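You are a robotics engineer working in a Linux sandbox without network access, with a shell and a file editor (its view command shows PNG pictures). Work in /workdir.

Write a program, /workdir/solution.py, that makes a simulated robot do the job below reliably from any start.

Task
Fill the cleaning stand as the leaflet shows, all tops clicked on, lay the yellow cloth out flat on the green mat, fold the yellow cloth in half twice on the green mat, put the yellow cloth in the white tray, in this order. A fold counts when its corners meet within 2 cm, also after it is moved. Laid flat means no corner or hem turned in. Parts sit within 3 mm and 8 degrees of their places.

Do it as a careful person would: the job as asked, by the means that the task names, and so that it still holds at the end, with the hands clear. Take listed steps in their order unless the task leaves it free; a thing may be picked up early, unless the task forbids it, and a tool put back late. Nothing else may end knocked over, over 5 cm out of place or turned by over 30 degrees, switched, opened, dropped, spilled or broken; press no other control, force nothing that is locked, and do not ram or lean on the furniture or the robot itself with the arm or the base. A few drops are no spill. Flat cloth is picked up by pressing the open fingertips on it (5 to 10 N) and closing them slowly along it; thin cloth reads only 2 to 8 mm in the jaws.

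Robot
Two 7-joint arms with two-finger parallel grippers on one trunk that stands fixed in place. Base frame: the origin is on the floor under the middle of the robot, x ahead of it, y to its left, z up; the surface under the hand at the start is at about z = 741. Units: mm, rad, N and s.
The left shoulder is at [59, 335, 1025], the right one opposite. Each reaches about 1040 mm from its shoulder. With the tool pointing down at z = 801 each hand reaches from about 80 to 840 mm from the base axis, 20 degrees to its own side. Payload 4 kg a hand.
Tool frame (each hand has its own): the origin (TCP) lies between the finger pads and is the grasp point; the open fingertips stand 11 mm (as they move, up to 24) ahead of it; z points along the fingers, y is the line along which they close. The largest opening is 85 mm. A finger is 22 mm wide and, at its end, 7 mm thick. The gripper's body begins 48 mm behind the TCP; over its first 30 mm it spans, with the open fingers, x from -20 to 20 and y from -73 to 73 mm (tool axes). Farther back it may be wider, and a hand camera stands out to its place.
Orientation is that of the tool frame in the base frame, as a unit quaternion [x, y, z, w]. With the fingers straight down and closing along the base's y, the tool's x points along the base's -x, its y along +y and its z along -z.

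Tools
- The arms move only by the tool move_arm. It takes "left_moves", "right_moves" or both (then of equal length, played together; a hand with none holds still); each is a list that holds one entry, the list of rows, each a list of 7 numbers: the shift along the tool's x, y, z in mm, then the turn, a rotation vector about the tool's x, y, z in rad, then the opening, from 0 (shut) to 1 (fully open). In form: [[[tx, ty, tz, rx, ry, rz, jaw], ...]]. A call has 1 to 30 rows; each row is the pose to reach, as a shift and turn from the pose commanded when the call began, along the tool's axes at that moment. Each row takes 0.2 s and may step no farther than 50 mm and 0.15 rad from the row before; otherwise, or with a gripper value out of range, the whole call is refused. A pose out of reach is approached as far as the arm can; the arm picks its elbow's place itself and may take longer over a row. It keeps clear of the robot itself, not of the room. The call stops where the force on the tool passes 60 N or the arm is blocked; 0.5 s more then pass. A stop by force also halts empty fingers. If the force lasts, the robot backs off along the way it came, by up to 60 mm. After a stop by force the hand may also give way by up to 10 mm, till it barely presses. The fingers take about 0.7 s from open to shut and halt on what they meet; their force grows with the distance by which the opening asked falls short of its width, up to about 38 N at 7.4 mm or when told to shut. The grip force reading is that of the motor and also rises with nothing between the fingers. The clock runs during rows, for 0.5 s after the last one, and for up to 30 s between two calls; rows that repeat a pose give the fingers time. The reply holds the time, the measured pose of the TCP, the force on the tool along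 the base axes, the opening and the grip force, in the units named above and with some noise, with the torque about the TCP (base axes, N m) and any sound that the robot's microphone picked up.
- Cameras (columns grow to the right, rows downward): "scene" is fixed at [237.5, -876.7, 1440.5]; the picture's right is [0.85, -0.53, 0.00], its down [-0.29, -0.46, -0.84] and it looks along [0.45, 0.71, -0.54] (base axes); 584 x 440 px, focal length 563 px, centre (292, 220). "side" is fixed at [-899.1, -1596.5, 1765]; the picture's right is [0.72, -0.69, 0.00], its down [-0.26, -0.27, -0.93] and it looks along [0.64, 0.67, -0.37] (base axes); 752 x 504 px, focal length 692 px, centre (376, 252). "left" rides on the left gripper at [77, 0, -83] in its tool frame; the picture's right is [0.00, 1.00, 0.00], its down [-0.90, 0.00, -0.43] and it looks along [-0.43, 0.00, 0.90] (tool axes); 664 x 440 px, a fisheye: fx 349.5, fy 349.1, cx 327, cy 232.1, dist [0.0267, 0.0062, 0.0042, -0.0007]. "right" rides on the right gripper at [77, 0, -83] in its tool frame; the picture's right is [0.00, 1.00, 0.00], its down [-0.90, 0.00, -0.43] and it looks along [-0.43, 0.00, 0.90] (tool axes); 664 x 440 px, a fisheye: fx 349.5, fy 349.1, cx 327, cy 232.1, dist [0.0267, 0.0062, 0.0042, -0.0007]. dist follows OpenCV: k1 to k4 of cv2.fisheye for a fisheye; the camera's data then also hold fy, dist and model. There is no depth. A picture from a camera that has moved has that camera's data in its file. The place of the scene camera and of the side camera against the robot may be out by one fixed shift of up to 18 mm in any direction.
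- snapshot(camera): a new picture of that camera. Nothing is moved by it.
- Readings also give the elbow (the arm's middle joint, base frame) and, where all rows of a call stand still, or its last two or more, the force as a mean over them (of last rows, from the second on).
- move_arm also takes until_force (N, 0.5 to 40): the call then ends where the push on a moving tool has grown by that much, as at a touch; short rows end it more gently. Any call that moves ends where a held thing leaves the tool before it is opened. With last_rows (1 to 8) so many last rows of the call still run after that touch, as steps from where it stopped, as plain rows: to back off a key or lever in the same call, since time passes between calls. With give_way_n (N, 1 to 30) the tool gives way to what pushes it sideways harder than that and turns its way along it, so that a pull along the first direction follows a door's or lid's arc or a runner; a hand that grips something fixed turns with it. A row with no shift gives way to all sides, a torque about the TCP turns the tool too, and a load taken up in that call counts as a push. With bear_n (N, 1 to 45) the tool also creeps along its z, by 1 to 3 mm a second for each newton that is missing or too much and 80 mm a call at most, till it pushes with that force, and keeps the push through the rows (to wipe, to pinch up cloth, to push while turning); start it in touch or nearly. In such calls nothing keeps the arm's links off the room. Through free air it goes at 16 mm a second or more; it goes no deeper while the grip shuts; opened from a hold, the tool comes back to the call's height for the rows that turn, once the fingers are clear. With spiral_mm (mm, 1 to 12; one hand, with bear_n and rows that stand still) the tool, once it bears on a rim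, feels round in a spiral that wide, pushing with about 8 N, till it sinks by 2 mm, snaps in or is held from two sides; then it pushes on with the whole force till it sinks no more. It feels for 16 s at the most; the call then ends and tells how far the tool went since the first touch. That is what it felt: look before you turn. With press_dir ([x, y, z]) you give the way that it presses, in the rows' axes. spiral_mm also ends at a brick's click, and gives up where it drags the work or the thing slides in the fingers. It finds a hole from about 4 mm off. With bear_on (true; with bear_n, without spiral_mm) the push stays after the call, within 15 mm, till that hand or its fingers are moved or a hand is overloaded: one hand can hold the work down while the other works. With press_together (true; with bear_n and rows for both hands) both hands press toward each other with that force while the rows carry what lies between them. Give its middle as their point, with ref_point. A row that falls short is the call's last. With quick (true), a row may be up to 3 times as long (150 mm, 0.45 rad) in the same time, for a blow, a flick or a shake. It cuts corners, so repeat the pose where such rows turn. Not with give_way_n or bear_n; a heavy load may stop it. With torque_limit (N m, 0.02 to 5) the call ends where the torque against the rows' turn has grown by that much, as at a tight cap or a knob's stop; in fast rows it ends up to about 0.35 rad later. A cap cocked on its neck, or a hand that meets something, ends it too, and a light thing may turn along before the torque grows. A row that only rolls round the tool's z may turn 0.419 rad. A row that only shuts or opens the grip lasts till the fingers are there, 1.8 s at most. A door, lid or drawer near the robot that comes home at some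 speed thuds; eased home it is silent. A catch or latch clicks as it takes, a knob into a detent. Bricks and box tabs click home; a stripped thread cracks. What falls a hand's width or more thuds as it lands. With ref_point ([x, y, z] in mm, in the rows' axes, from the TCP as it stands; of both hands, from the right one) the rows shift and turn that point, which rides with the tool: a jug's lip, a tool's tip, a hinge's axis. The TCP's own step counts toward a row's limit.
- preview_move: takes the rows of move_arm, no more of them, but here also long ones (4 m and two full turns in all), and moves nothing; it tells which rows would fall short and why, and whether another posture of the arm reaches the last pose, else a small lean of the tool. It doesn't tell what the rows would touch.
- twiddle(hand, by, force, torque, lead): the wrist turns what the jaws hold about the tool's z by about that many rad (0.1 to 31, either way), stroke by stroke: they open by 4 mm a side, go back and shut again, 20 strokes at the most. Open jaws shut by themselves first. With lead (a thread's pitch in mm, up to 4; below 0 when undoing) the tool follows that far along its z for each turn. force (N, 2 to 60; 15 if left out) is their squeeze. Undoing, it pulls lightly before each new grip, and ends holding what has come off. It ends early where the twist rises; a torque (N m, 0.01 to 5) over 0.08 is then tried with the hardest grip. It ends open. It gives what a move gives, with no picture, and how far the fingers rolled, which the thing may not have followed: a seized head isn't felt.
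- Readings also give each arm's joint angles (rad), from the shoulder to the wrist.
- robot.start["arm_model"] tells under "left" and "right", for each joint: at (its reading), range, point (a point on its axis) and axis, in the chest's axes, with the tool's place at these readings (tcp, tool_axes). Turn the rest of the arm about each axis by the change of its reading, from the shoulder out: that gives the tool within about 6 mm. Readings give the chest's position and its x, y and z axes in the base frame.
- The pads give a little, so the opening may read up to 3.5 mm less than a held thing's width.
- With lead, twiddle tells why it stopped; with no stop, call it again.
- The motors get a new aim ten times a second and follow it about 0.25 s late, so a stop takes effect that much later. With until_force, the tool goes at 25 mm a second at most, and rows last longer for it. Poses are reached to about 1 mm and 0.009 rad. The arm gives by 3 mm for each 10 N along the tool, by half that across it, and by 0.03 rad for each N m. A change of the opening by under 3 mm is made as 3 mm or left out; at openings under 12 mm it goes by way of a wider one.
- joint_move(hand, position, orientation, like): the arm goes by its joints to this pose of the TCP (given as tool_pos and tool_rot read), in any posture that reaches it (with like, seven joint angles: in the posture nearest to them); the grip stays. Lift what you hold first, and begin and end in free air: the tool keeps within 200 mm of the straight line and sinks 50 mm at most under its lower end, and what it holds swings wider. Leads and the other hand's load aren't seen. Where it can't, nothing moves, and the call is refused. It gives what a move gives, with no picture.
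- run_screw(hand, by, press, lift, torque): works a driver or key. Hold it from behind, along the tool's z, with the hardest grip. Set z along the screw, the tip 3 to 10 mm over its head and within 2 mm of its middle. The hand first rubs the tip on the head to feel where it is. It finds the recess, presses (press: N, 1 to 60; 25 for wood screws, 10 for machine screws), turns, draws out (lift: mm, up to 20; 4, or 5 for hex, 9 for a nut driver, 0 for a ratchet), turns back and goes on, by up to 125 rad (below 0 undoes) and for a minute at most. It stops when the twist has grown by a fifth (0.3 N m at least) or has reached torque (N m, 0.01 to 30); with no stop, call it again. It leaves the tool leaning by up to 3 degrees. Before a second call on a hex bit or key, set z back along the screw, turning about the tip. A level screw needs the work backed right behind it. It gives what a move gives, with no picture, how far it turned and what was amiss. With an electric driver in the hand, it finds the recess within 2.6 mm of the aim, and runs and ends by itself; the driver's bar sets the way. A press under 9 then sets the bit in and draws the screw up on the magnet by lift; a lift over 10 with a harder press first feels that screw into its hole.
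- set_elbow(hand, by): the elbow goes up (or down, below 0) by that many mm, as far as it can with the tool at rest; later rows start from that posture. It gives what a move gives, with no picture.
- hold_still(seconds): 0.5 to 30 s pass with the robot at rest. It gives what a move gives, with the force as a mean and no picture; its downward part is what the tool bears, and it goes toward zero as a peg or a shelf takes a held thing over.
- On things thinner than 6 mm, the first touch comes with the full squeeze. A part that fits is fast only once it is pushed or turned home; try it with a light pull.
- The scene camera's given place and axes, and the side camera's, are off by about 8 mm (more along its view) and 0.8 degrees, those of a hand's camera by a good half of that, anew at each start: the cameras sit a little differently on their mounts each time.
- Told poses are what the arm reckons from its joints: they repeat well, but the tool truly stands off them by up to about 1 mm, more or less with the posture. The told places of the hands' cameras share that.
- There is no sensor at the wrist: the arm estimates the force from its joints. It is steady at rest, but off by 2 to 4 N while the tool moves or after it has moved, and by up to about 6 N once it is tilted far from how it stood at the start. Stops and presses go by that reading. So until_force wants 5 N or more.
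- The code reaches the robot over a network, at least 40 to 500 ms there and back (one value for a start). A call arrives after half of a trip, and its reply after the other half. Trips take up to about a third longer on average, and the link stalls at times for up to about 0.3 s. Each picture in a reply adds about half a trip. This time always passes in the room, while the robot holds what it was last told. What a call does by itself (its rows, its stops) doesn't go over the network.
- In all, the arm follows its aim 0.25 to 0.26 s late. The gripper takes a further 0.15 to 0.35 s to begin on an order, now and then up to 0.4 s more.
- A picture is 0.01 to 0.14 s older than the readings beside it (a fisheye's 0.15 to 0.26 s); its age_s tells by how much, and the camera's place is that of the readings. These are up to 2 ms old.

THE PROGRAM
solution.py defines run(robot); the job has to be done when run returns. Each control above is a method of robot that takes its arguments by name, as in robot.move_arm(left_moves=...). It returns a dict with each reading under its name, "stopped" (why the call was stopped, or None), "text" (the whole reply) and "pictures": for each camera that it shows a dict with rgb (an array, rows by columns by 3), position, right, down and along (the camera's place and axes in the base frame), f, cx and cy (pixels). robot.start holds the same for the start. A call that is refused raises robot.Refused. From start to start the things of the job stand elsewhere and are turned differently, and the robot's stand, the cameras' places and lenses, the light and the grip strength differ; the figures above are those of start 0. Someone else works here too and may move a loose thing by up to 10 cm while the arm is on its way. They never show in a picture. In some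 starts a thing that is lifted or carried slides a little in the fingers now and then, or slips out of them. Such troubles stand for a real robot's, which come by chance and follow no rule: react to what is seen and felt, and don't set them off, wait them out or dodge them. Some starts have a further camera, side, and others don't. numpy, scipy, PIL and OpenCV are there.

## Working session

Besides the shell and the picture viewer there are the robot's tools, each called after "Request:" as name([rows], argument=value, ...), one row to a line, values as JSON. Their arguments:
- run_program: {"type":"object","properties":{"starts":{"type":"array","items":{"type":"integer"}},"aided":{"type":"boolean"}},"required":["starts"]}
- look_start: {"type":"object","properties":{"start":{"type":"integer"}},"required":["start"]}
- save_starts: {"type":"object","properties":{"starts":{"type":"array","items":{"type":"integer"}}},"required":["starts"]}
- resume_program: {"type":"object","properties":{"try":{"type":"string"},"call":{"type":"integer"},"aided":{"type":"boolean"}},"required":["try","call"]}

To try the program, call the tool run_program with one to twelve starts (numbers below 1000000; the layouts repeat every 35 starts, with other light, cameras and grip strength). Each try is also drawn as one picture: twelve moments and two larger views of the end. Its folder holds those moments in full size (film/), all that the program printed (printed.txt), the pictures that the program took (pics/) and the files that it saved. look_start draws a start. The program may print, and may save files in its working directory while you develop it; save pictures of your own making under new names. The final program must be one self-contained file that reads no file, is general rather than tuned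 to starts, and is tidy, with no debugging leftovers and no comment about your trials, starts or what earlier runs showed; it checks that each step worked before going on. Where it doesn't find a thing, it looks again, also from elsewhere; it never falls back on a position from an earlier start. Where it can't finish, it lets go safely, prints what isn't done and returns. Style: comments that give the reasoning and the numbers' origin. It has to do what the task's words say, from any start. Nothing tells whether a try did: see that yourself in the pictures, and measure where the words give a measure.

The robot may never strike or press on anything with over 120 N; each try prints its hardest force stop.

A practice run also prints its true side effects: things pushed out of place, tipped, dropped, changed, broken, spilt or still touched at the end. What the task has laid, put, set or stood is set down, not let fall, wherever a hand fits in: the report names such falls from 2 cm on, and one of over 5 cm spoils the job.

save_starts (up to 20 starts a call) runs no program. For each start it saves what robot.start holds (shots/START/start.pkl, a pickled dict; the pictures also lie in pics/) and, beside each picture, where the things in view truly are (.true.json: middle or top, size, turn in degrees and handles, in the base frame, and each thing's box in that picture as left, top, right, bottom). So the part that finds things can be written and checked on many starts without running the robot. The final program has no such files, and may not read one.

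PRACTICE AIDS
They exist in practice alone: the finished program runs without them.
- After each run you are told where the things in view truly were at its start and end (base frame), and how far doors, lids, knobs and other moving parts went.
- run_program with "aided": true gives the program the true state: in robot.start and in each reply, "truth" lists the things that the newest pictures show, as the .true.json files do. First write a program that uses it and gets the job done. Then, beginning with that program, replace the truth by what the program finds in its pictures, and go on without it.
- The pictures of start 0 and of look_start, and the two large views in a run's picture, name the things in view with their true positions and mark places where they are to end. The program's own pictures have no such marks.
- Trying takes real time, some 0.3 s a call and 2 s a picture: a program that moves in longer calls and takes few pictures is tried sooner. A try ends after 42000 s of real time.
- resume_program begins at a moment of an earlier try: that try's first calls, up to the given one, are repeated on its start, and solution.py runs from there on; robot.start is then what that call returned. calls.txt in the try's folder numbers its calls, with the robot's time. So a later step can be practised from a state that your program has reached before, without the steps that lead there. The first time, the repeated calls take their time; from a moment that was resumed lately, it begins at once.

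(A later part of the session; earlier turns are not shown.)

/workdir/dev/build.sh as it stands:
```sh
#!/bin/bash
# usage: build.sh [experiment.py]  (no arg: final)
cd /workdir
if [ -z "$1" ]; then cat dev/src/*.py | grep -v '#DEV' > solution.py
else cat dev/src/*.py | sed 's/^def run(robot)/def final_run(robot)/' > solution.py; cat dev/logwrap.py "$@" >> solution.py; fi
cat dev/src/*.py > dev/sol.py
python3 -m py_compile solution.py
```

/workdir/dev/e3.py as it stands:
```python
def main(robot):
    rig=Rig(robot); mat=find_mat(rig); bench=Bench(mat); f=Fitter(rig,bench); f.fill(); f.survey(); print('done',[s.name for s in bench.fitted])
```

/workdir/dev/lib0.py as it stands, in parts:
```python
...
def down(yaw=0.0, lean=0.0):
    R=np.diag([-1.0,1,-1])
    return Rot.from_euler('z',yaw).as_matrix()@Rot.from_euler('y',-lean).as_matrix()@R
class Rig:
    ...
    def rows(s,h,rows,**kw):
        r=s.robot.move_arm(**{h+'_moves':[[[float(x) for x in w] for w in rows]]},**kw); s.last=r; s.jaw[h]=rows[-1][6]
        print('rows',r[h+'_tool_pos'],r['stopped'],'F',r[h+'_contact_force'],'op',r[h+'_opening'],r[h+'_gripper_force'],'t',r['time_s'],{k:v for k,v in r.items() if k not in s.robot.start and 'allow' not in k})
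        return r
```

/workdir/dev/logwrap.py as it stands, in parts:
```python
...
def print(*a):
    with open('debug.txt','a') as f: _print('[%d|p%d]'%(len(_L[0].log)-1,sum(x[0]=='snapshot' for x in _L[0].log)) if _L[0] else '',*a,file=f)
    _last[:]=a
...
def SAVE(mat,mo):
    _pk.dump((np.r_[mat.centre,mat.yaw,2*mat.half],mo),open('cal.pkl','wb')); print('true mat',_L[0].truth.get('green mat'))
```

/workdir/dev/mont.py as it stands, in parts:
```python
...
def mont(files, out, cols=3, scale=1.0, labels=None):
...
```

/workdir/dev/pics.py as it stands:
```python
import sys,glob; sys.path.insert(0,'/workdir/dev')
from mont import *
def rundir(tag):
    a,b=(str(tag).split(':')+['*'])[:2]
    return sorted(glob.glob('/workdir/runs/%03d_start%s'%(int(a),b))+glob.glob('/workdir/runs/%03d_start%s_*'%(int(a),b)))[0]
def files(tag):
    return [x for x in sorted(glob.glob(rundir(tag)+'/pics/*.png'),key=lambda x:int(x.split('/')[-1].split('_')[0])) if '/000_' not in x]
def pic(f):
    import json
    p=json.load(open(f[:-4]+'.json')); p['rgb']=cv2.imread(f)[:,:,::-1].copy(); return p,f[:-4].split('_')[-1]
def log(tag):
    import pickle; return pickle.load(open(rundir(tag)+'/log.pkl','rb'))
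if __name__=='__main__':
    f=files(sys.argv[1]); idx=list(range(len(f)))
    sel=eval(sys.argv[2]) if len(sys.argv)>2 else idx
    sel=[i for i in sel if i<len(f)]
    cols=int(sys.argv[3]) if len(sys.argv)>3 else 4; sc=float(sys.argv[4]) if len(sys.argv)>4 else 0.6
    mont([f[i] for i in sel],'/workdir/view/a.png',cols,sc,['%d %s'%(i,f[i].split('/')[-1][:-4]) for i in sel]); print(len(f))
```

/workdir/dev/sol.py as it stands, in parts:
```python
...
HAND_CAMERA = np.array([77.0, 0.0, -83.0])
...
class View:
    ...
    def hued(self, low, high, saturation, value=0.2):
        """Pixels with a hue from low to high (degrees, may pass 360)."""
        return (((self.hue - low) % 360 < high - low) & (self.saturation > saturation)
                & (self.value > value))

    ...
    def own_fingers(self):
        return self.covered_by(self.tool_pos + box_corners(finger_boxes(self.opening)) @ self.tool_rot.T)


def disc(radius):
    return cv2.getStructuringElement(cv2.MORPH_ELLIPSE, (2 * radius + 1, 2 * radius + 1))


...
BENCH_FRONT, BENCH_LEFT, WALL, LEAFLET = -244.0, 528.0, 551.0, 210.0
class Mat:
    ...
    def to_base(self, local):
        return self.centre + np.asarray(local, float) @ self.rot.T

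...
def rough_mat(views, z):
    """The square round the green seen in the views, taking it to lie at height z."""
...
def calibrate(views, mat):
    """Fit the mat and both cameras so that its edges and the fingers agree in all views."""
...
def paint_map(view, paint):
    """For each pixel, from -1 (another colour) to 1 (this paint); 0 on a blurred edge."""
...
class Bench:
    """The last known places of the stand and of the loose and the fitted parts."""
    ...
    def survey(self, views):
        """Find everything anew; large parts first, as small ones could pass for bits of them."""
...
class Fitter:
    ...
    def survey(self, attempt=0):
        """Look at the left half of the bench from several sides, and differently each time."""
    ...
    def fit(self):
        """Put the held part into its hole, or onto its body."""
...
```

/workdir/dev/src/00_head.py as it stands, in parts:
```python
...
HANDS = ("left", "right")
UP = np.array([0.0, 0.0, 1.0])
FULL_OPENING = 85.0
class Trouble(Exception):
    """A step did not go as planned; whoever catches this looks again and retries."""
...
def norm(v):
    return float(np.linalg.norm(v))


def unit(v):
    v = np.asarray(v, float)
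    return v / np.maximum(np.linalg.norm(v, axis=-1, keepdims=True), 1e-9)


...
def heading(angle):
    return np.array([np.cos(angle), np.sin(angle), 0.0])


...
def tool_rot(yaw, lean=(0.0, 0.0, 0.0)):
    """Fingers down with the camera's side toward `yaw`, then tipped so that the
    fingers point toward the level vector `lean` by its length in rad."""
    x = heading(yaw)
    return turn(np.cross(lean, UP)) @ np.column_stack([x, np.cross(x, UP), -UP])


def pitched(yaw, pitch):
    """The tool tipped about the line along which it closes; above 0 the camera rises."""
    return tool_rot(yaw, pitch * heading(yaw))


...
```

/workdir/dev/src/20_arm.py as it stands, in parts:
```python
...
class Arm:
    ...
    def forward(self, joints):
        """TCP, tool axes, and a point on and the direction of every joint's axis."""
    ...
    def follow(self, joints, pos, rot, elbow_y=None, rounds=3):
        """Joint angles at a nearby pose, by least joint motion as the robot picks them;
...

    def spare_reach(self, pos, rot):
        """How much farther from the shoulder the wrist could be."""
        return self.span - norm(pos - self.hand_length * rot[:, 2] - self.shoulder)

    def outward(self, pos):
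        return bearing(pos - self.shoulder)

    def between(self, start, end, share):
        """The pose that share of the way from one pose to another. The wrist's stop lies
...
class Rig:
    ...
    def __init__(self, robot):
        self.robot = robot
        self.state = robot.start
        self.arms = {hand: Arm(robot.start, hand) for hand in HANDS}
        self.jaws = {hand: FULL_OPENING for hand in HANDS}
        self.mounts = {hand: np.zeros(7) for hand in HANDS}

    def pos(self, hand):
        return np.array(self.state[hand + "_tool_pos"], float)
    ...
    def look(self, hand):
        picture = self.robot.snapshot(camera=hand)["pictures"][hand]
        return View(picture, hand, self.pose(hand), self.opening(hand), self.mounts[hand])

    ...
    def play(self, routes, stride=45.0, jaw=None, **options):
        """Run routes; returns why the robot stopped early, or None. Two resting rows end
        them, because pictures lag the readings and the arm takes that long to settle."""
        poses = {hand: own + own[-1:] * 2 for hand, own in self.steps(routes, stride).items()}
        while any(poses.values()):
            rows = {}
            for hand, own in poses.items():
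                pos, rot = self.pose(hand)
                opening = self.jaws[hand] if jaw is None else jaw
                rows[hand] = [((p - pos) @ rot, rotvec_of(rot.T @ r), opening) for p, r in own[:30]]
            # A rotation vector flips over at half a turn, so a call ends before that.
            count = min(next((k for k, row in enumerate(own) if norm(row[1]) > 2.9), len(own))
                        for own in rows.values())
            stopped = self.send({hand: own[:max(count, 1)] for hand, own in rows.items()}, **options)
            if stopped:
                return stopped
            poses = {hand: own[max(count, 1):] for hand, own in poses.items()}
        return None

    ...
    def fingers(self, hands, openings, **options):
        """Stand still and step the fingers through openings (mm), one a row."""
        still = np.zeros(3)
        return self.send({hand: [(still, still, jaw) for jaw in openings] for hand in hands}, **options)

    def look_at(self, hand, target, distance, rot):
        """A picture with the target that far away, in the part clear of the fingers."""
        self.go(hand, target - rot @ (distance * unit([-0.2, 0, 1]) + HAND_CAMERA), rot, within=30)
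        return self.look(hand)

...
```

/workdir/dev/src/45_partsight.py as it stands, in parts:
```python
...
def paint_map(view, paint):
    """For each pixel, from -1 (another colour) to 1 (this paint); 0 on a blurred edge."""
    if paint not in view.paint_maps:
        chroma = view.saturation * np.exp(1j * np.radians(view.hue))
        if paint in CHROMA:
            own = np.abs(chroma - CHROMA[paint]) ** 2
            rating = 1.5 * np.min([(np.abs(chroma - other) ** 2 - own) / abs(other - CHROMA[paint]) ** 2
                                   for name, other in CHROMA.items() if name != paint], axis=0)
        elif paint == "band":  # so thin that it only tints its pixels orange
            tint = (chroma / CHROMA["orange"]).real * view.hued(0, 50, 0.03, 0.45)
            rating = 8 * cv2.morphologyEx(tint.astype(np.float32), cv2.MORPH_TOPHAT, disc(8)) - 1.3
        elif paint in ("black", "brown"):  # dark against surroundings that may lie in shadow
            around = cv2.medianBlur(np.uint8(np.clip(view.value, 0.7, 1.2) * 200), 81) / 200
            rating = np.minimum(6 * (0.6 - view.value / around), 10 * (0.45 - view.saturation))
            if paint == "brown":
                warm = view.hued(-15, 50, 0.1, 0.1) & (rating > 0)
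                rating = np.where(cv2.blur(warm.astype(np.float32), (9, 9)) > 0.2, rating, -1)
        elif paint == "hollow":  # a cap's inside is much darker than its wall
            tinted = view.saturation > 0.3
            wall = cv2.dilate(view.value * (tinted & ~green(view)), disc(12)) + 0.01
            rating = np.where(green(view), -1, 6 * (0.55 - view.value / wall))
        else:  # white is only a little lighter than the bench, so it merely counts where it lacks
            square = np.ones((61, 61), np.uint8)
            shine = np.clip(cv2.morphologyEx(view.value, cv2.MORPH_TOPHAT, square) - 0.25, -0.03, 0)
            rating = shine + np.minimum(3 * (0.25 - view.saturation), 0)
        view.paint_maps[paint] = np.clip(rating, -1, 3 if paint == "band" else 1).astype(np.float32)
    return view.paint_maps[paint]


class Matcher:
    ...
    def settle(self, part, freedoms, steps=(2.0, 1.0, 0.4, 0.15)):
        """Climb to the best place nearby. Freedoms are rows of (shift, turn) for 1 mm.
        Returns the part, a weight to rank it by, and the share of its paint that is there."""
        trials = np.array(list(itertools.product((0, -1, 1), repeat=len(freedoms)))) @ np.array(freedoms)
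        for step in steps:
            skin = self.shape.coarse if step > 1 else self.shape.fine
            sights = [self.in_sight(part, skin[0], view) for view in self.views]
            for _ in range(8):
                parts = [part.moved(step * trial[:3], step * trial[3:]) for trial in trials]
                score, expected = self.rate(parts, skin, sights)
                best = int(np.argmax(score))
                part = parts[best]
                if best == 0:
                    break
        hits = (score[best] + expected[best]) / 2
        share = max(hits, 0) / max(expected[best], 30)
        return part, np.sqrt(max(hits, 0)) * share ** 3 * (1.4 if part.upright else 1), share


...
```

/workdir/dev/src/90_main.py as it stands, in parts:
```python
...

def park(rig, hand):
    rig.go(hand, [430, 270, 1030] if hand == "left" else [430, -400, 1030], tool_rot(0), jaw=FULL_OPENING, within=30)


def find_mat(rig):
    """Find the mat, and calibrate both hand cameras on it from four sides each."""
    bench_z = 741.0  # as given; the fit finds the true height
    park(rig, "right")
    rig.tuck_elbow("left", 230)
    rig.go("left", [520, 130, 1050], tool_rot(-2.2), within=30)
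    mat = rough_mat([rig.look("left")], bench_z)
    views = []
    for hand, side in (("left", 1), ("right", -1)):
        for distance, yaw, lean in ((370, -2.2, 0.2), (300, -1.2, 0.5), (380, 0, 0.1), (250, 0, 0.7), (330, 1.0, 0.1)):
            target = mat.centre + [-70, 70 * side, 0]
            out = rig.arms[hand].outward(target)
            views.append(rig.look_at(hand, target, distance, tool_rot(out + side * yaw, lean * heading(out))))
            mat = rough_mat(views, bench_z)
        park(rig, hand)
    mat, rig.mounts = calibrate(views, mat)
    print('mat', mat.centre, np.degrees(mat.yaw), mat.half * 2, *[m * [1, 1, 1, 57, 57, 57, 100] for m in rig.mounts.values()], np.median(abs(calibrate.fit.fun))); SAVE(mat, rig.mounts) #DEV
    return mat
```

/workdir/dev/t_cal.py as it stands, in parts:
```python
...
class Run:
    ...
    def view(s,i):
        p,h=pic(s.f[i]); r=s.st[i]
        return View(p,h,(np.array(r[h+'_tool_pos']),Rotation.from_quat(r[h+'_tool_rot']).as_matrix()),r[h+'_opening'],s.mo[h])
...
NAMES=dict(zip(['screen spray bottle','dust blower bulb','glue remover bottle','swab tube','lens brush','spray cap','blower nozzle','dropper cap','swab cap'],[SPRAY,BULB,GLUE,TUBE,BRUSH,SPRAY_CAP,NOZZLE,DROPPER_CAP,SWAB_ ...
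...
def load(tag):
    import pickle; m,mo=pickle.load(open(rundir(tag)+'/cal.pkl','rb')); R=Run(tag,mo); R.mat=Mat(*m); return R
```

```bash
cd /workdir && python3 - <<'E'
import sys; sys.path.insert(0,'/workdir/dev')
from t_cal import *
for s in (9,33):
  for n,k,r in log('8:%d'%s):
    if 'left_elbow' in r: print(s,n,r['left_elbow'],r['left_joint angles'],r['left_tool_pos'])
E
cut -c1-150 runs/008_start0/debug.txt | sed -n '1,38p'; echo ...; grep -n "spray cap 0" runs/008_start0/debug.txt
```

```text
9 start [230.8, 432.1, 1395.8] [-0.49, 0.506, -1.136, 1.396, 0.457, 1.52, 2.527] [484.7, 245.0, 1073.8]
9 move_arm [230.8, 432.1, 1395.8] [-0.49, 0.506, -1.136, 1.396, 0.456, 1.52, 2.527] [484.7, 245.1, 1073.8]
9 move_arm [230.8, 432.1, 1395.8] [-0.49, 0.506, -1.136, 1.396, 0.456, 1.52, 2.527] [484.8, 245.1, 1073.8]
9 joint_move [175.0, 282.1, 1427.2] [0.443, 0.295, 0.346, 1.431, -0.098, 1.431, 3.044] [484.8, 245.0, 1073.6]
9 move_arm [217.9, 208.1, 1395.1] [0.686, 0.487, 0.478, 1.241, -0.218, 1.466, 1.97] [520.0, 129.8, 1050.9]
9 move_arm [167.9, 242.8, 1422.0] [0.721, 0.33, 0.344, 1.593, -0.147, 1.037, 2.342] [498.6, 104.1, 1015.3]
9 move_arm [135.1, 275.1, 1435.0] [0.691, 0.218, 0.335, 2.238, -0.576, 0.23, 1.84] [459.6, 142.3, 923.4]
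9 move_arm [181.9, 143.9, 1382.0] [1.026, 0.545, 0.937, 1.377, -0.475, 1.346, 0.387] [517.1, 91.2, 1028.2]
9 move_arm [418.9, 479.9, 1186.1] [-0.368, 1.194, -1.506, 2.531, 2.11, 1.346, -1.831] [436.1, 133.9, 847.5]
9 move_arm [406.0, 399.0, 1254.1] [-0.162, 1.009, -1.593, 1.438, 1.091, 1.59, -1.815] [511.7, 80.6, 980.2]
9 move_arm [365.1, 498.0, 1260.9] [-0.464, 0.99, -1.815, 1.632, 1.005, 1.703, -1.475] [460.9, 192.3, 1010.3]
33 start [195.0, 411.9, 1415.0] [-0.499, 0.396, -0.904, 1.569, 0.318, 1.332, 2.698] [468.4, 275.3, 1033.0]
33 move_arm [195.0, 411.9, 1415.0] [-0.499, 0.396, -0.904, 1.569, 0.318, 1.332, 2.698] [468.4, 275.3, 1033.0]
33 move_arm [195.0, 411.9, 1415.0] [-0.499, 0.396, -0.904, 1.569, 0.318, 1.332, 2.698] [468.4, 275.3, 1033.0]
33 joint_move [170.0, 313.0, 1431.2] [0.202, 0.265, 0.094, 1.59, -0.026, 1.29, 3.04] [468.4, 274.9, 1033.0]
33 move_arm [226.0, 235.9, 1399.9] [0.543, 0.466, 0.225, 1.243, -0.098, 1.442, 1.869] [519.6, 130.3, 1050.1]
33 move_arm [171.2, 269.0, 1426.1] [0.545, 0.305, 0.087, 1.613, -0.04, 1.025, 2.251] [488.8, 103.8, 1016.3]
33 move_arm [136.1, 292.0, 1436.9] [0.524, 0.201, 0.112, 2.251, -0.339, 0.206, 1.607] [447.6, 137.9, 922.7]
33 move_arm [185.0, 187.0, 1400.0] [0.888, 0.459, 0.639, 1.4, -0.297, 1.274, 0.257] [508.7, 91.1, 1028.5]
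33 move_arm [326.1, 420.0, 1337.9] [-0.293, 0.744, -1.108, 2.532, -0.873, -0.836, 0.995] [429.2, 136.8, 856.5]
33 move_arm [328.8, 367.9, 1346.9] [-0.108, 0.714, -1.126, 1.466, -2.44, -1.29, 1.566] [503.6, 84.3, 979.2]
33 move_arm [230.9, 473.0, 1382.0] [-0.648, 0.572, -1.417, 1.674, -2.548, -1.382, 2.218] [440.5, 236.5, 1022.8]
[27|p11] mat [586.59  10.3  740.34] -3.40663620514943 400.4393960338118 [ 4.38 -4.24  0.75 -0.02 -0.05 -0.18 -0.18] [-3.32 -3.81  5.85 -0.72 -0.41  0.
[27|p11] true mat {'name': 'green mat', 'top': [586.0, 11.0, 741.0], 'size': [392.0, 392.0], 'yaw': -93.0}
[35|p15] stand [676.06 335.34 768.34] -92.87930457447928 0.9883257 ERR [ 1.1 -0.7 -0.7] yaw 0.1
[35|p15] search blower bulb [584.42 410.83 778.84] [0. 0. 1.] share 0.93 ERR [ 0.4  0.8 -1.2] tilt 0/0
[35|p15] search spray bottle [446.71 434.04 782.34] [0. 0. 1.] share 0.81 ERR [-0.3  1.  -0.7] tilt 0/0
[35|p15] search swab tube [454.87 511.02 775.34] [0. 0. 1.] share 0.77 ERR [-0.1  1.  -0.7] tilt 0/0
[35|p15] search lens brush [438.12 301.33 772.84] [0. 0. 1.] share 0.73 ERR [ 0.1  0.3 -1.2] tilt 0/0
[35|p15] search spray cap [517.83 258.04 751.34] [0. 0. 1.] share 0.84 ERR [-0.2  0.  -0.7] tilt 0/0
[35|p15] search swab cap [443.51 252.54 747.34] [0. 0. 1.] share 0.90 ERR [-0.5  0.5 -0.7] tilt 0/0
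[35|p15] search dropper cap [519.61 336.63 748.84] [0. 0. 1.] share 0.94 ERR [ 0.6 -0.4  0.8] tilt 0/90
[35|p15] search glue remover [452.82 358.19 772.34] [0. 0. 1.] share 0.71 ERR [-1.2  1.2 -0.7] tilt 0/0
[35|p15] search blower nozzle [582.56 313.46 759.84] [0. 0. 1.] share 0.84 ERR [-7.4 10.5 12.8] tilt 0/90
[35|p15] ===== spray bottle 0 64.9
[35|p15] grip plan [-1.63  0.    0.   53.78]
[37|p16] sight spray bottle [ 0.4 -0.4  0. ] share 0.88 ERR [ 0.1  0.6 -0.7] tilt 0/0
[39|p17] sight spray bottle [-0.15  0.6   0.  ] share 0.94 ERR [-0.   1.2 -0.7] tilt 0/0
[41|p17] closed 32.5
[42|p18] in hand [-1.    0.    1.15] 0.2 deg share 0.93 ERR [ 0.   1.2 -0.7] tilt 1/0
[44|p19] in hand [-0.75 -0.    1.2 ] 0.1 deg share 0.92 ERR [-0.3  1.  -1.1] tilt 0/1
[44|p19] track [-1.47  0.93 -1.43] [-0.02  0.43  0.07 -0.04 -0.03 -0.36] ERR [-0.4  0.3 -0.7] yaw -0.7
[48|p20] above ERR [ 0.4  1.2 -1. ] tilt 0/0 ([679.0, 412.0, 819.0], 0) ([679.0, 412.0, 819.0], 0)
[49|p20] touch [ 0.26 -0.06  0.2 ] None
[52|p21] placed ([680.0, 412.0, 791.0], 0) ([680.0, 412.0, 791.0], 0)
[52|p21] ===== blower bulb 0 112.4
[52|p21] grip plan [-1.63  0.    0.   17.79]
[54|p22] sight blower bulb [-0.4   0.25  0.  ] share 0.96 ERR [ 0.   1.1 -1.2] tilt 0/0
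[56|p23] sight blower bulb [0.25 0.6  0.  ] share 0.98 ERR [ 0.3  1.7 -1.2] tilt 0/0
[57|p23] closed 43.6
[58|p24] in hand [ 1. -0. -1.] -0.4 deg share 0.97 ERR [ 0.5  1.7 -1.2] tilt 0/0
[60|p25] in hand [ 0.6  0.  -1. ] -0.0 deg share 0.97 ERR [ 0.3  1.7 -0.7] tilt 0/0
[60|p25] sight spray bottle [-1.  -3.4  0. ] share 0.91 ERR [-1.4 -1.8 -0.7] tilt 0/0
[60|p25] track [-0.13 -1.17  0.6 ] [ 0.41  2.26 -0.63 -0.12 -0.11 -0.03  0.1  -0.1   0.09 -0.26] ERR [-1.5  0.1 -0.7] yaw -0.4
[62|p26] above ERR [ 0.4  2.  -0.4] tilt 0/0 ([676.0, 357.0, 815.0], 0) ([676.0, 357.0, 815.0], 0)
[63|p26] touch [0.07 0.58 0.1 ] None
[66|p27] placed ([676.0, 357.0, 788.0], 0) ([676.0, 357.0, 788.0], 0)
[66|p27] ===== glue remover 0 134.5
[66|p27] grip plan [-1.63  0.    0.   31.44]
[68|p28] sight glue remover [1.25 0.45 0.  ] share 1.41 ERR [ 0.1  1.6 -0.7] tilt 0/0
...
110:[158|p63] ===== spray cap 0 316.1
```

```bash
cd /workdir && cut -c1-150 runs/008_start0/debug.txt | sed -n '/===== spray cap 0/,$p' | grep -v "sight \(spray b\|blower b\|lens\|glue\|swab t\)\|closed\|grip plan"
```

```text
[158|p63] ===== spray cap 0 316.1
[160|p64] sight spray cap [0.4  0.55 0.  ] share 0.94 ERR [ 0.4  1.  -0.7] tilt 0/0
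[162|p65] sight spray cap [-0.15 -0.4   0.  ] share 0.92 ERR [ 0.2  0.6 -0.7] tilt 0/0
[164|p66] in hand [ 3.15  0.   -3.15] -9.7 deg share 0.95 ERR [ 0.4  0.6 -0.7] tilt 0/0
[166|p67] in hand [ 1.   -0.   -0.85] -4.4 deg share 0.96 ERR [ 0.3  1.3 -0.5] tilt 0/0
[166|p67] track [-1.48  0.89  1.21] [-0.16 -0.19  0.49  0.16 -0.19  0.02] ERR [ 0.1  0.6 -0.7] yaw -0.7
[170|p68] above ERR [-0.   1.  -1.3] tilt 0/0 ([681.0, 411.0, 854.0], 0) ([680.0, 411.0, 791.0], 0)
[171|p68] touch [-0.12 -0.08  1.2 ] None
[172|p68] press 12 [0.98 0.22 1.  ] [ 0.  -0.1 10.4] None 
[173|p68] press 20 [1.68 0.42 0.  ] [-4.9 -0.6 24. ] snap 
[177|p69] placed ([681.0, 412.0, 826.0], 0) ([681.0, 412.0, 791.0], 0)
[177|p69] ===== swab cap 0 348.2
[179|p70] sight swab cap [0.6 0.4 0. ] share 0.94 ERR [ 0.1  1.5 -0.7] tilt 0/0
[181|p71] sight swab cap [0.   0.15 0.  ] share 0.95 ERR [ 0.1  1.6 -0.7] tilt 0/0
[183|p72] in hand [ 0.4 -0.   0. ] -4.5 deg share 0.98 ERR [ 0.3  1.6 -0.7] tilt 0/0
[185|p73] in hand [0.6 0.  0.4] -2.9 deg share 0.98 ERR [ 0.1  1.3 -0.7] tilt 0/0
[185|p73] track [-0.32 -0.43  0.97] [ 0.46 -0.42 -1.69 -2.7  -0.36  0.53  0.93  1.07] ERR [-1.2  0.2 -0.7] yaw -0.2
[188|p74] above ERR [ 0.1  1.5 -1.3] tilt 0/0 ([672.0, 275.0, 837.0], 0) ([672.0, 275.0, 784.0], 0)
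[189|p74] touch [0.98 0.22 1.2 ] None
[190|p74] press 12 [2.08 0.02 0.9 ] [-0.8  1.9 10.4] None 
[191|p74] press 20 [ 2.68  0.02 -0.6 ] [-4.9  0.5 24.6] snap 
[195|p75] placed ([673.0, 276.0, 816.0], 0) ([673.0, 276.0, 784.0], 0)
[195|p75] ===== dropper cap 0 378.6
[197|p76] sight dropper cap [-0.4 -0.6  0. ] share 0.97 ERR [ 0.2 -1.1  0.8] tilt 0/90
[199|p77] sight dropper cap [ 0.15 -0.6   0.  ] share 0.95 ERR [ 0.3 -1.7  0.8] tilt 0/90
[201|p78] in hand [-2.55 -0.    2.7 ] 22.4 deg share 0.98 ERR [-0.4 -1.7  0.8] tilt 0/90
[203|p79] in hand [ 4.05 -0.   -4.05] -7.6 deg share 0.98 ERR [-0.5 -1.5  1.4] tilt 0/90
[203|p79] track [ 0.25 -0.4   0.12] [ 0.37 -0.25 -0.57 -2.55 -0.68  0.45  1.51  0.6 ] ERR [-1.  -0.2 -0.7] yaw -0.1
[207|p80] above ERR [ 0.3 -1.3  1. ] tilt 0/90 ([673.0, 312.0, 829.0], 90) ([674.0, 310.0, 781.0], 0)
[208|p80] touch [ 0.13 -0.45 18.2 ] None
[209|p80] press 12 [ 1.83  0.25 18.1 ] [ 0.5  0.1 11. ] None 
[210|p80] press 20 [ 4.63  0.15 16.8 ] [ 1.7  0.9 19.6] None 
[211|p80] press 28 [ 6.83  0.35 14.2 ] [ 1.4 -0.2 34.2] None 
[212|p80] press 36 [ 8.63  0.15 13.2 ] [-3.4  1.3 51.8] None 
[216|p81] placed ([774.0, 370.0, 750.0], 180) ([674.0, 311.0, 781.0], 0)
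[216|p81] ===== blower nozzle 0 417.3
[219|p82] sight blower nozzle [ 0.3  -0.15  0.  ] share 0.84 ERR [ 0.8  0.6 -0.7] tilt 90/90
[221|p83] sight blower nozzle [-0.25  0.1   0.  ] share 0.80 ERR [ 0.6  0.7 -0.7] tilt 90/90
[223|p84] in hand [12.25 -0.   -8.1 ] 20.4 deg share 0.81 ERR [-0.1  1.  -0.7] tilt 90/90
[226|p85] in hand [ 9.45  0.   -8.85] 1.1 deg share 0.89 ERR [-0.1  0.5 -1. ] tilt 90/90
[227|p85] set down at [ 0.14 -0.28 -0.  ]
[229|p85] ===== blower nozzle 1 447.7
[232|p86] sight blower nozzle [3.45 1.45 0.  ] share 0.88 ERR [ 1.7  2.1 -0.6] tilt 90/90
[235|p87] sight blower nozzle [9.15 7.25 0.  ] share 0.95 ERR [10.9  9.3 -0.6] tilt 90/90
[237|p87] TROUBLE the fingers did not close on the blower nozzle
[252|p93] stand [675.94 333.35 768.34] -95.17113575500257 0.63975585 ERR [-0.1 -0.7 -0.7] yaw -2.2
[252|p93] search blower nozzle [533.12 137.03 761.84] [0. 0. 1.] share 0.82 ERR [ -3.9 -10.   14.8] tilt 0/102
[252|p93] ===== blower nozzle 2 484.1
[254|p94] sight blower nozzle [ 0.75 -2.15  0.  ] share 0.85 ERR [ -3.1 -12.1  14.8] tilt 0/102
[257|p95] sight blower nozzle [ 3.4 -3.   0. ] share 0.85 ERR [  0.3 -15.1  14.8] tilt 0/102
[260|p96] in hand [ 25.7   0.  -24.4] -23.9 deg share 0.94 ERR [ -0.7 -17.1  14.8] tilt 0/102
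[262|p97] in hand [ 6.4   0.   -3.45] -26.4 deg share 0.94 ERR [ -1.3 -17.1  14.6] tilt 0/102
[262|p97] track [-0.45  2.13  1.45] [-0.17 -0.63  0.81  0.16 -0.55 -0.3   0.11  1.77] ERR [-0.5  1.5 -0.7] yaw -1.3
[266|p98] above ERR [ -1.7 -16.4  15. ] tilt 0/103 ([678.0, 376.0, 840.0], 103) ([676.0, 357.0, 788.0], 0)
[267|p98] touch [0.67 0.63 7.  ] None
[268|p98] press 12 [1.47 0.43 6.8 ] [-0.1  0.4 11. ] None 
[269|p98] press 20 [3.57 1.03 6.2 ] [-1.1  0.7 22.6] None 
[270|p98] press 28 [5.07 2.63 0.3 ] [-0.8  2.8 30.5] None 
[271|p98] press 36 [ 3.97  4.53 -3.1 ] [-9.6  3.7 48.6] None 
[275|p99] placed ([776.0, 402.0, 747.0], 90) ([678.0, 357.0, 788.0], 0)
[284|p103] stand [675.94 333.35 768.34] -95.17113575500257 0.6383278 ERR [-0.1 -0.7 -0.7] yaw -2.2
[284|p103] done ['spray bottle', 'blower bulb', 'glue remover', 'swab tube', 'lens brush', 'spray cap', 'swab cap', 'dropper cap', 'blower nozzle']
```

```bash
cd /workdir && grep "grip plan" runs/008_start0/debug.txt | tail -3; grep TROUBLE runs/008_start0/debug.txt; cat > /tmp/a.py <<'E'
import sys; sys.path.insert(0,'/workdir/dev')
from t_cal import *
R=load('8:0'); ims=[]
for i in (73,78,83,85,86,87):
    v=R.view(i); im=v.rgb[:,:,::-1].copy(); m=v.own_fingers().astype(np.uint8)
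    cv2.drawContours(im,cv2.findContours(m,cv2.RETR_LIST,cv2.CHAIN_APPROX_NONE)[0],-1,(0,0,255),1)
    if i>80: cv2.drawContours(im,cv2.findContours(np.uint8(paint_map(v,'black')>0),cv2.RETR_LIST,cv2.CHAIN_APPROX_NONE)[0],-1,(0,255,255),1)
    ims.append(im[130:,120:540])
mont(ims,'view/a.png',3,1.2)
E
python3 /tmp/a.py
```

```text
[216|p81] grip plan [ 2.24 -0.25  0.   16.08]
[229|p85] grip plan [-1.94  0.96  0.   27.38]
[252|p93] grip plan [-1.63  0.    0.   74.96]
[91|p37] TROUBLE the stand's holes are not where they should be
[113|p45] TROUBLE the swab tube is no longer where it was
[237|p87] TROUBLE the fingers did not close on the blower nozzle
```

View /workdir/view/a.png

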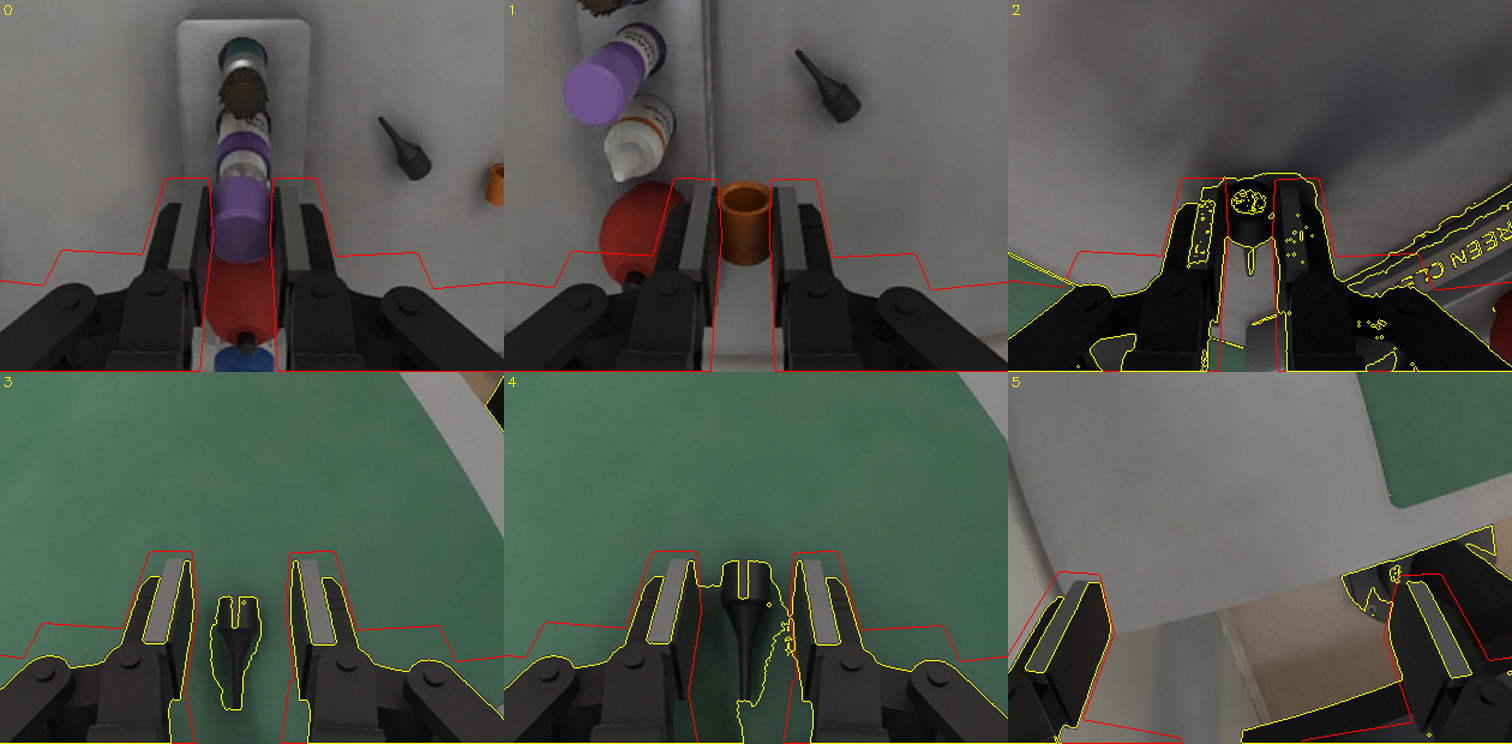

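```bash
cd /workdir
python3 - <<'E'
s=open('dev/src/45_partsight.py').read()
s=s.replace('return part, np.sqrt(max(hits, 0)) * share ** 3 * (1.4 if part.upright else 1), share','return part, hits * min(share, 1) ** 2, share')
s=s.replace('''            rating = np.minimum(6 * (0.6 - view.value / around), 10 * (0.45 - view.saturation))
''','''            rating = np.minimum(6 * (0.58 - view.value / around), 10 * (0.45 - view.saturation))
            rating[view.hued(120, 185, 0.2, 0.15)] = -1  # the mat in deep shadow
            rating = cv2.morphologyEx(rating.astype(np.float32), cv2.MORPH_CLOSE, disc(3))  # highlights
''')
open('dev/src/45_partsight.py','w').write(s)

s=open('dev/src/20_arm.py').read()
s=s.replace('''    def spare_reach(self''','''    def posture(self, pos, rot, elbow_y):
        """Joint angles for any pose, elbow up: followed from a plain posture with the fingers down."""
        joints = np.array([0.0, 0.6, 0.0, 1.3, 0.0, 1.24, 0.0])
        plain = self.forward(joints)[:2]
        for share in np.linspace(0, 1, 20):
            joints = self.follow(joints, *self.between(plain, (pos, rot), share), elbow_y)
        return joints

    def wrist(self, pos, rot):
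        return pos - self.hand_length * rot[:, 2]

    def spare_reach(self''').replace('norm(pos - self.hand_length * rot[:, 2] - self.shoulder)','norm(self.wrist(pos, rot) - self.shoulder)')
s=s.replace('''        self.mounts = {hand: np.zeros(7) for hand in HANDS}
''','''        self.mounts = {hand: np.zeros(7) for hand in HANDS}
        self.wall_y = 400.0  # beside the left elbow; on the safe side until the mat is found
''')
s=s[:s.index('    def look_at')]+'''    def swing_to(self, hand, pos, rot, tuck=0.0):
        """Go by the joints, high in the air, into a sound posture. Rows leave the elbow to
        drift; this puts it back between shoulder and wrist, and well off the wall."""
        arm = self.arms[hand]
        pos = np.array(pos, float)
        pos += unit(arm.wrist(pos, rot) - arm.shoulder) * min(arm.spare_reach(pos, rot) - 25, 0)
        midway = (arm.shoulder[1] + arm.wrist(pos, rot)[1]) / 2
        like = arm.posture(pos, rot, np.clip(self.wall_y - 250, midway - 110, midway - 20) - tuck)
        pos, rot = arm.forward(like)[:2]
        try:
            self.state = self.robot.joint_move(hand=hand, position=pos.tolist(), like=like.tolist(),
                                               orientation=Rotation.from_matrix(rot).as_quat().tolist())
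        except self.robot.Refused as refusal:
            raise Trouble(f"a move was refused: {refusal}") from None
        if self.state["stopped"]:
            raise Trouble(self.state["stopped"])
        self.fingers([hand], [self.jaws[hand]])  # time to settle

    def look_at(self, hand, target, distance, rot):
        """A picture with the target that far away, in the part clear of the fingers."""
        self.jaws[hand] = FULL_OPENING
        self.swing_to(hand, target - rot @ (distance * unit([-0.2, 0, 1]) + HAND_CAMERA), rot)
        return self.look(hand)

    def spares_wall(self, poses):
        """Whether the left elbow would stay off the wall through these rows."""
        arm, joints = self.arms["left"], self.joints("left")
        limit = max(self.wall_y - 95, arm.forward(joints)[2][3, 1] + 5)  # it has touched from 65 mm
        for pos, rot in poses:
            joints = arm.follow(joints, pos, rot)
            if arm.forward(joints)[2][3, 1] > limit:
                return False
        return True

'''
s=s.replace("  # it has touched from 65 mm","  # the elbow's shell is 65 mm thick")
s=s.replace('''        while any(poses.values()):
''','''        if not self.spares_wall(poses.get("left", [])):
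            raise Trouble("the left elbow would come too near the wall")
        while any(poses.values()):
''')
open('dev/src/20_arm.py','w').write(s)
s=open('dev/src/90_main.py').read()
s=s[:s.index('def park')]+'''def park(rig, hand):
    rig.jaws[hand] = FULL_OPENING
    rig.swing_to(hand, [440, 260, 1030] if hand == "left" else [440, -400, 1030], tool_rot(0))


def find_mat(rig):
    """Find the mat, and calibrate both hand cameras on it from several sides."""
    bench_z = 741.0  # as given; the fit finds the true height
    park(rig, "right")
    mat = rough_mat([rig.look_at("left", np.array([600, 0, bench_z]), 420, pitched(-0.6, 0.3))], bench_z)
    views = []
    for hand, side in (("left", 1), ("right", -1)):
        for distance, yaw, lean in ((370, -2.2, 0.2), (290, -1.2, 0.35), (390, 0, 0.1), (250, 0, 0.4), (330, 1.2, 0.1)):
            target = mat.centre + [-40, 50 * side, 0]
            out = rig.arms[hand].outward(target)
            views.append(rig.look_at(hand, target, distance, tool_rot(out + side * yaw, lean * heading(out))))
            mat = rough_mat(views, bench_z) if len(views) > 2 else mat
        park(rig, hand)
    mat, rig.mounts = calibrate(views, mat)
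    rig.wall_y = min(mat.to_base([x, WALL, 0])[1] for x in (-450, -150))
    print('mat', mat.centre, np.degrees(mat.yaw), mat.half * 2, *[m * [1, 1, 1, 57, 57, 57, 100] for m in rig.mounts.values()], np.median(abs(calibrate.fit.fun))); SAVE(mat, rig.mounts) #DEV
    return mat

'''
open('dev/src/90_main.py','w').write(s)
E
cat > dev/t_parts.py <<'E'
import sys; sys.path.insert(0,'/workdir/dev')
from t_cal import *; import pickle
cal=pickle.load(open('/workdir/dev/cal6.pkl','rb'))
N={v:k for k,v in NAMES.items()}
sol.print=lambda *a:None
def check(R,mat,idx):
    V=[R.view(i) for i in idx]; T=R.tr[idx[-1]]; b=Bench(mat); b.survey(V); o=[]
    for sh in N:
        p=b.loose.get(sh); t=T[N[sh]]
        if not p: o.append(sh.name+' MISSING'); continue
        ax=UP if t['tilt']<45 else heading(np.radians(t['yaw'])) if t['tilt']<135 else -UP
        if norm(p.middle-t['centre'])>4.5 or p.axis@ax<0.95: o.append((sh.name,p.middle-t['centre'],p.axis,ax))
    print(R.tag,o)
if __name__=='__main__':
  for a in sys.argv[1:]:
    if a[0]=='6' and a[1]==':': mat,mo=cal[int(a[2:])]; check(Run(a,mo),mat,(16,17,18))
    else: R=load(a); check(R,R.mat,(11,12,13,14))
E
dev/build.sh; python3 dev/t_parts.py 8:0 6:0 6:24 & python3 dev/t_parts.py 6:1 6:3; wait;  cut -c1-150 runs/008_start0/debug.txt | grep -B7 TROUBLE | head -18
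```

```text
6:1 []
6:3 []
8:0 []
6:0 []
6:24 [('swab tube', array([  5.25,  27.28, -27.67]), array([-0.8, -0.6,  0. ]), array([0., 0., 1.])), ('swab cap', array([-26.1 , -45.42,  -0.67]), array([0., 0., 1.]), array([0., 0., 1.]))]
[88|p35] closed 19.6
[89|p36] in hand [-0.6  0.   0.6] -0.2 deg share 0.95 ERR [-0.   1.4 -0.7] tilt 0/0
[91|p37] in hand [-0.25 -0.    0.25] -0.4 deg share 0.95 ERR [ 0.1  1.8 -0.4] tilt 0/0
[91|p37] sight spray bottle [0. 0. 0.] share 0.00 ERR [-0.7  0.7 -0.7] tilt 0/0
[91|p37] sight blower bulb [0.15 2.4  0.  ] share 0.90 ERR [ 0.3  3.2 -1.2] tilt 0/0
[91|p37] sight glue remover [2.15 4.   0.  ] share 1.65 ERR [ 2.5  3.4 -0.7] tilt 0/0
[91|p37] track [ 0.38  0.95 -0.05] [ 0.24 -1.45 -1.78 -3.05  0.07  1.7   0.21  1.59] ERR [ 0.2  1.3 -0.7] yaw -0.4
[91|p37] TROUBLE the stand's holes are not where they should be
--
[111|p44] search spray cap [517.98 258.19 751.34] [0. 0. 1.] share 0.83 ERR [-0.   0.2 -0.7] tilt 0/0
[111|p44] search swab cap [550.62 100.97 749.34] [0. 0. 1.] share 0.25 ERR [ 106.6 -151.     1.3] tilt 0/0
[111|p44] search dropper cap [519.46 336.48 748.84] [0. 0. 1.] share 0.92 ERR [ 0.5 -0.5  0.8] tilt 0/90
[111|p44] search blower nozzle [582.56 313.46 759.84] [0. 0. 1.] share 0.79 ERR [-7.4 10.5 12.8] tilt 0/90
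[111|p44] ===== swab tube 1 205.7
[111|p44] grip plan [-1.63  0.    0.   29.11]
[113|p45] sight swab tube [ 2.15 -3.85  0.  ] share 0.37 ERR [-106.6  147.6   -2.7] tilt 0/0
[113|p45] TROUBLE the swab tube is no longer where it was
--
```

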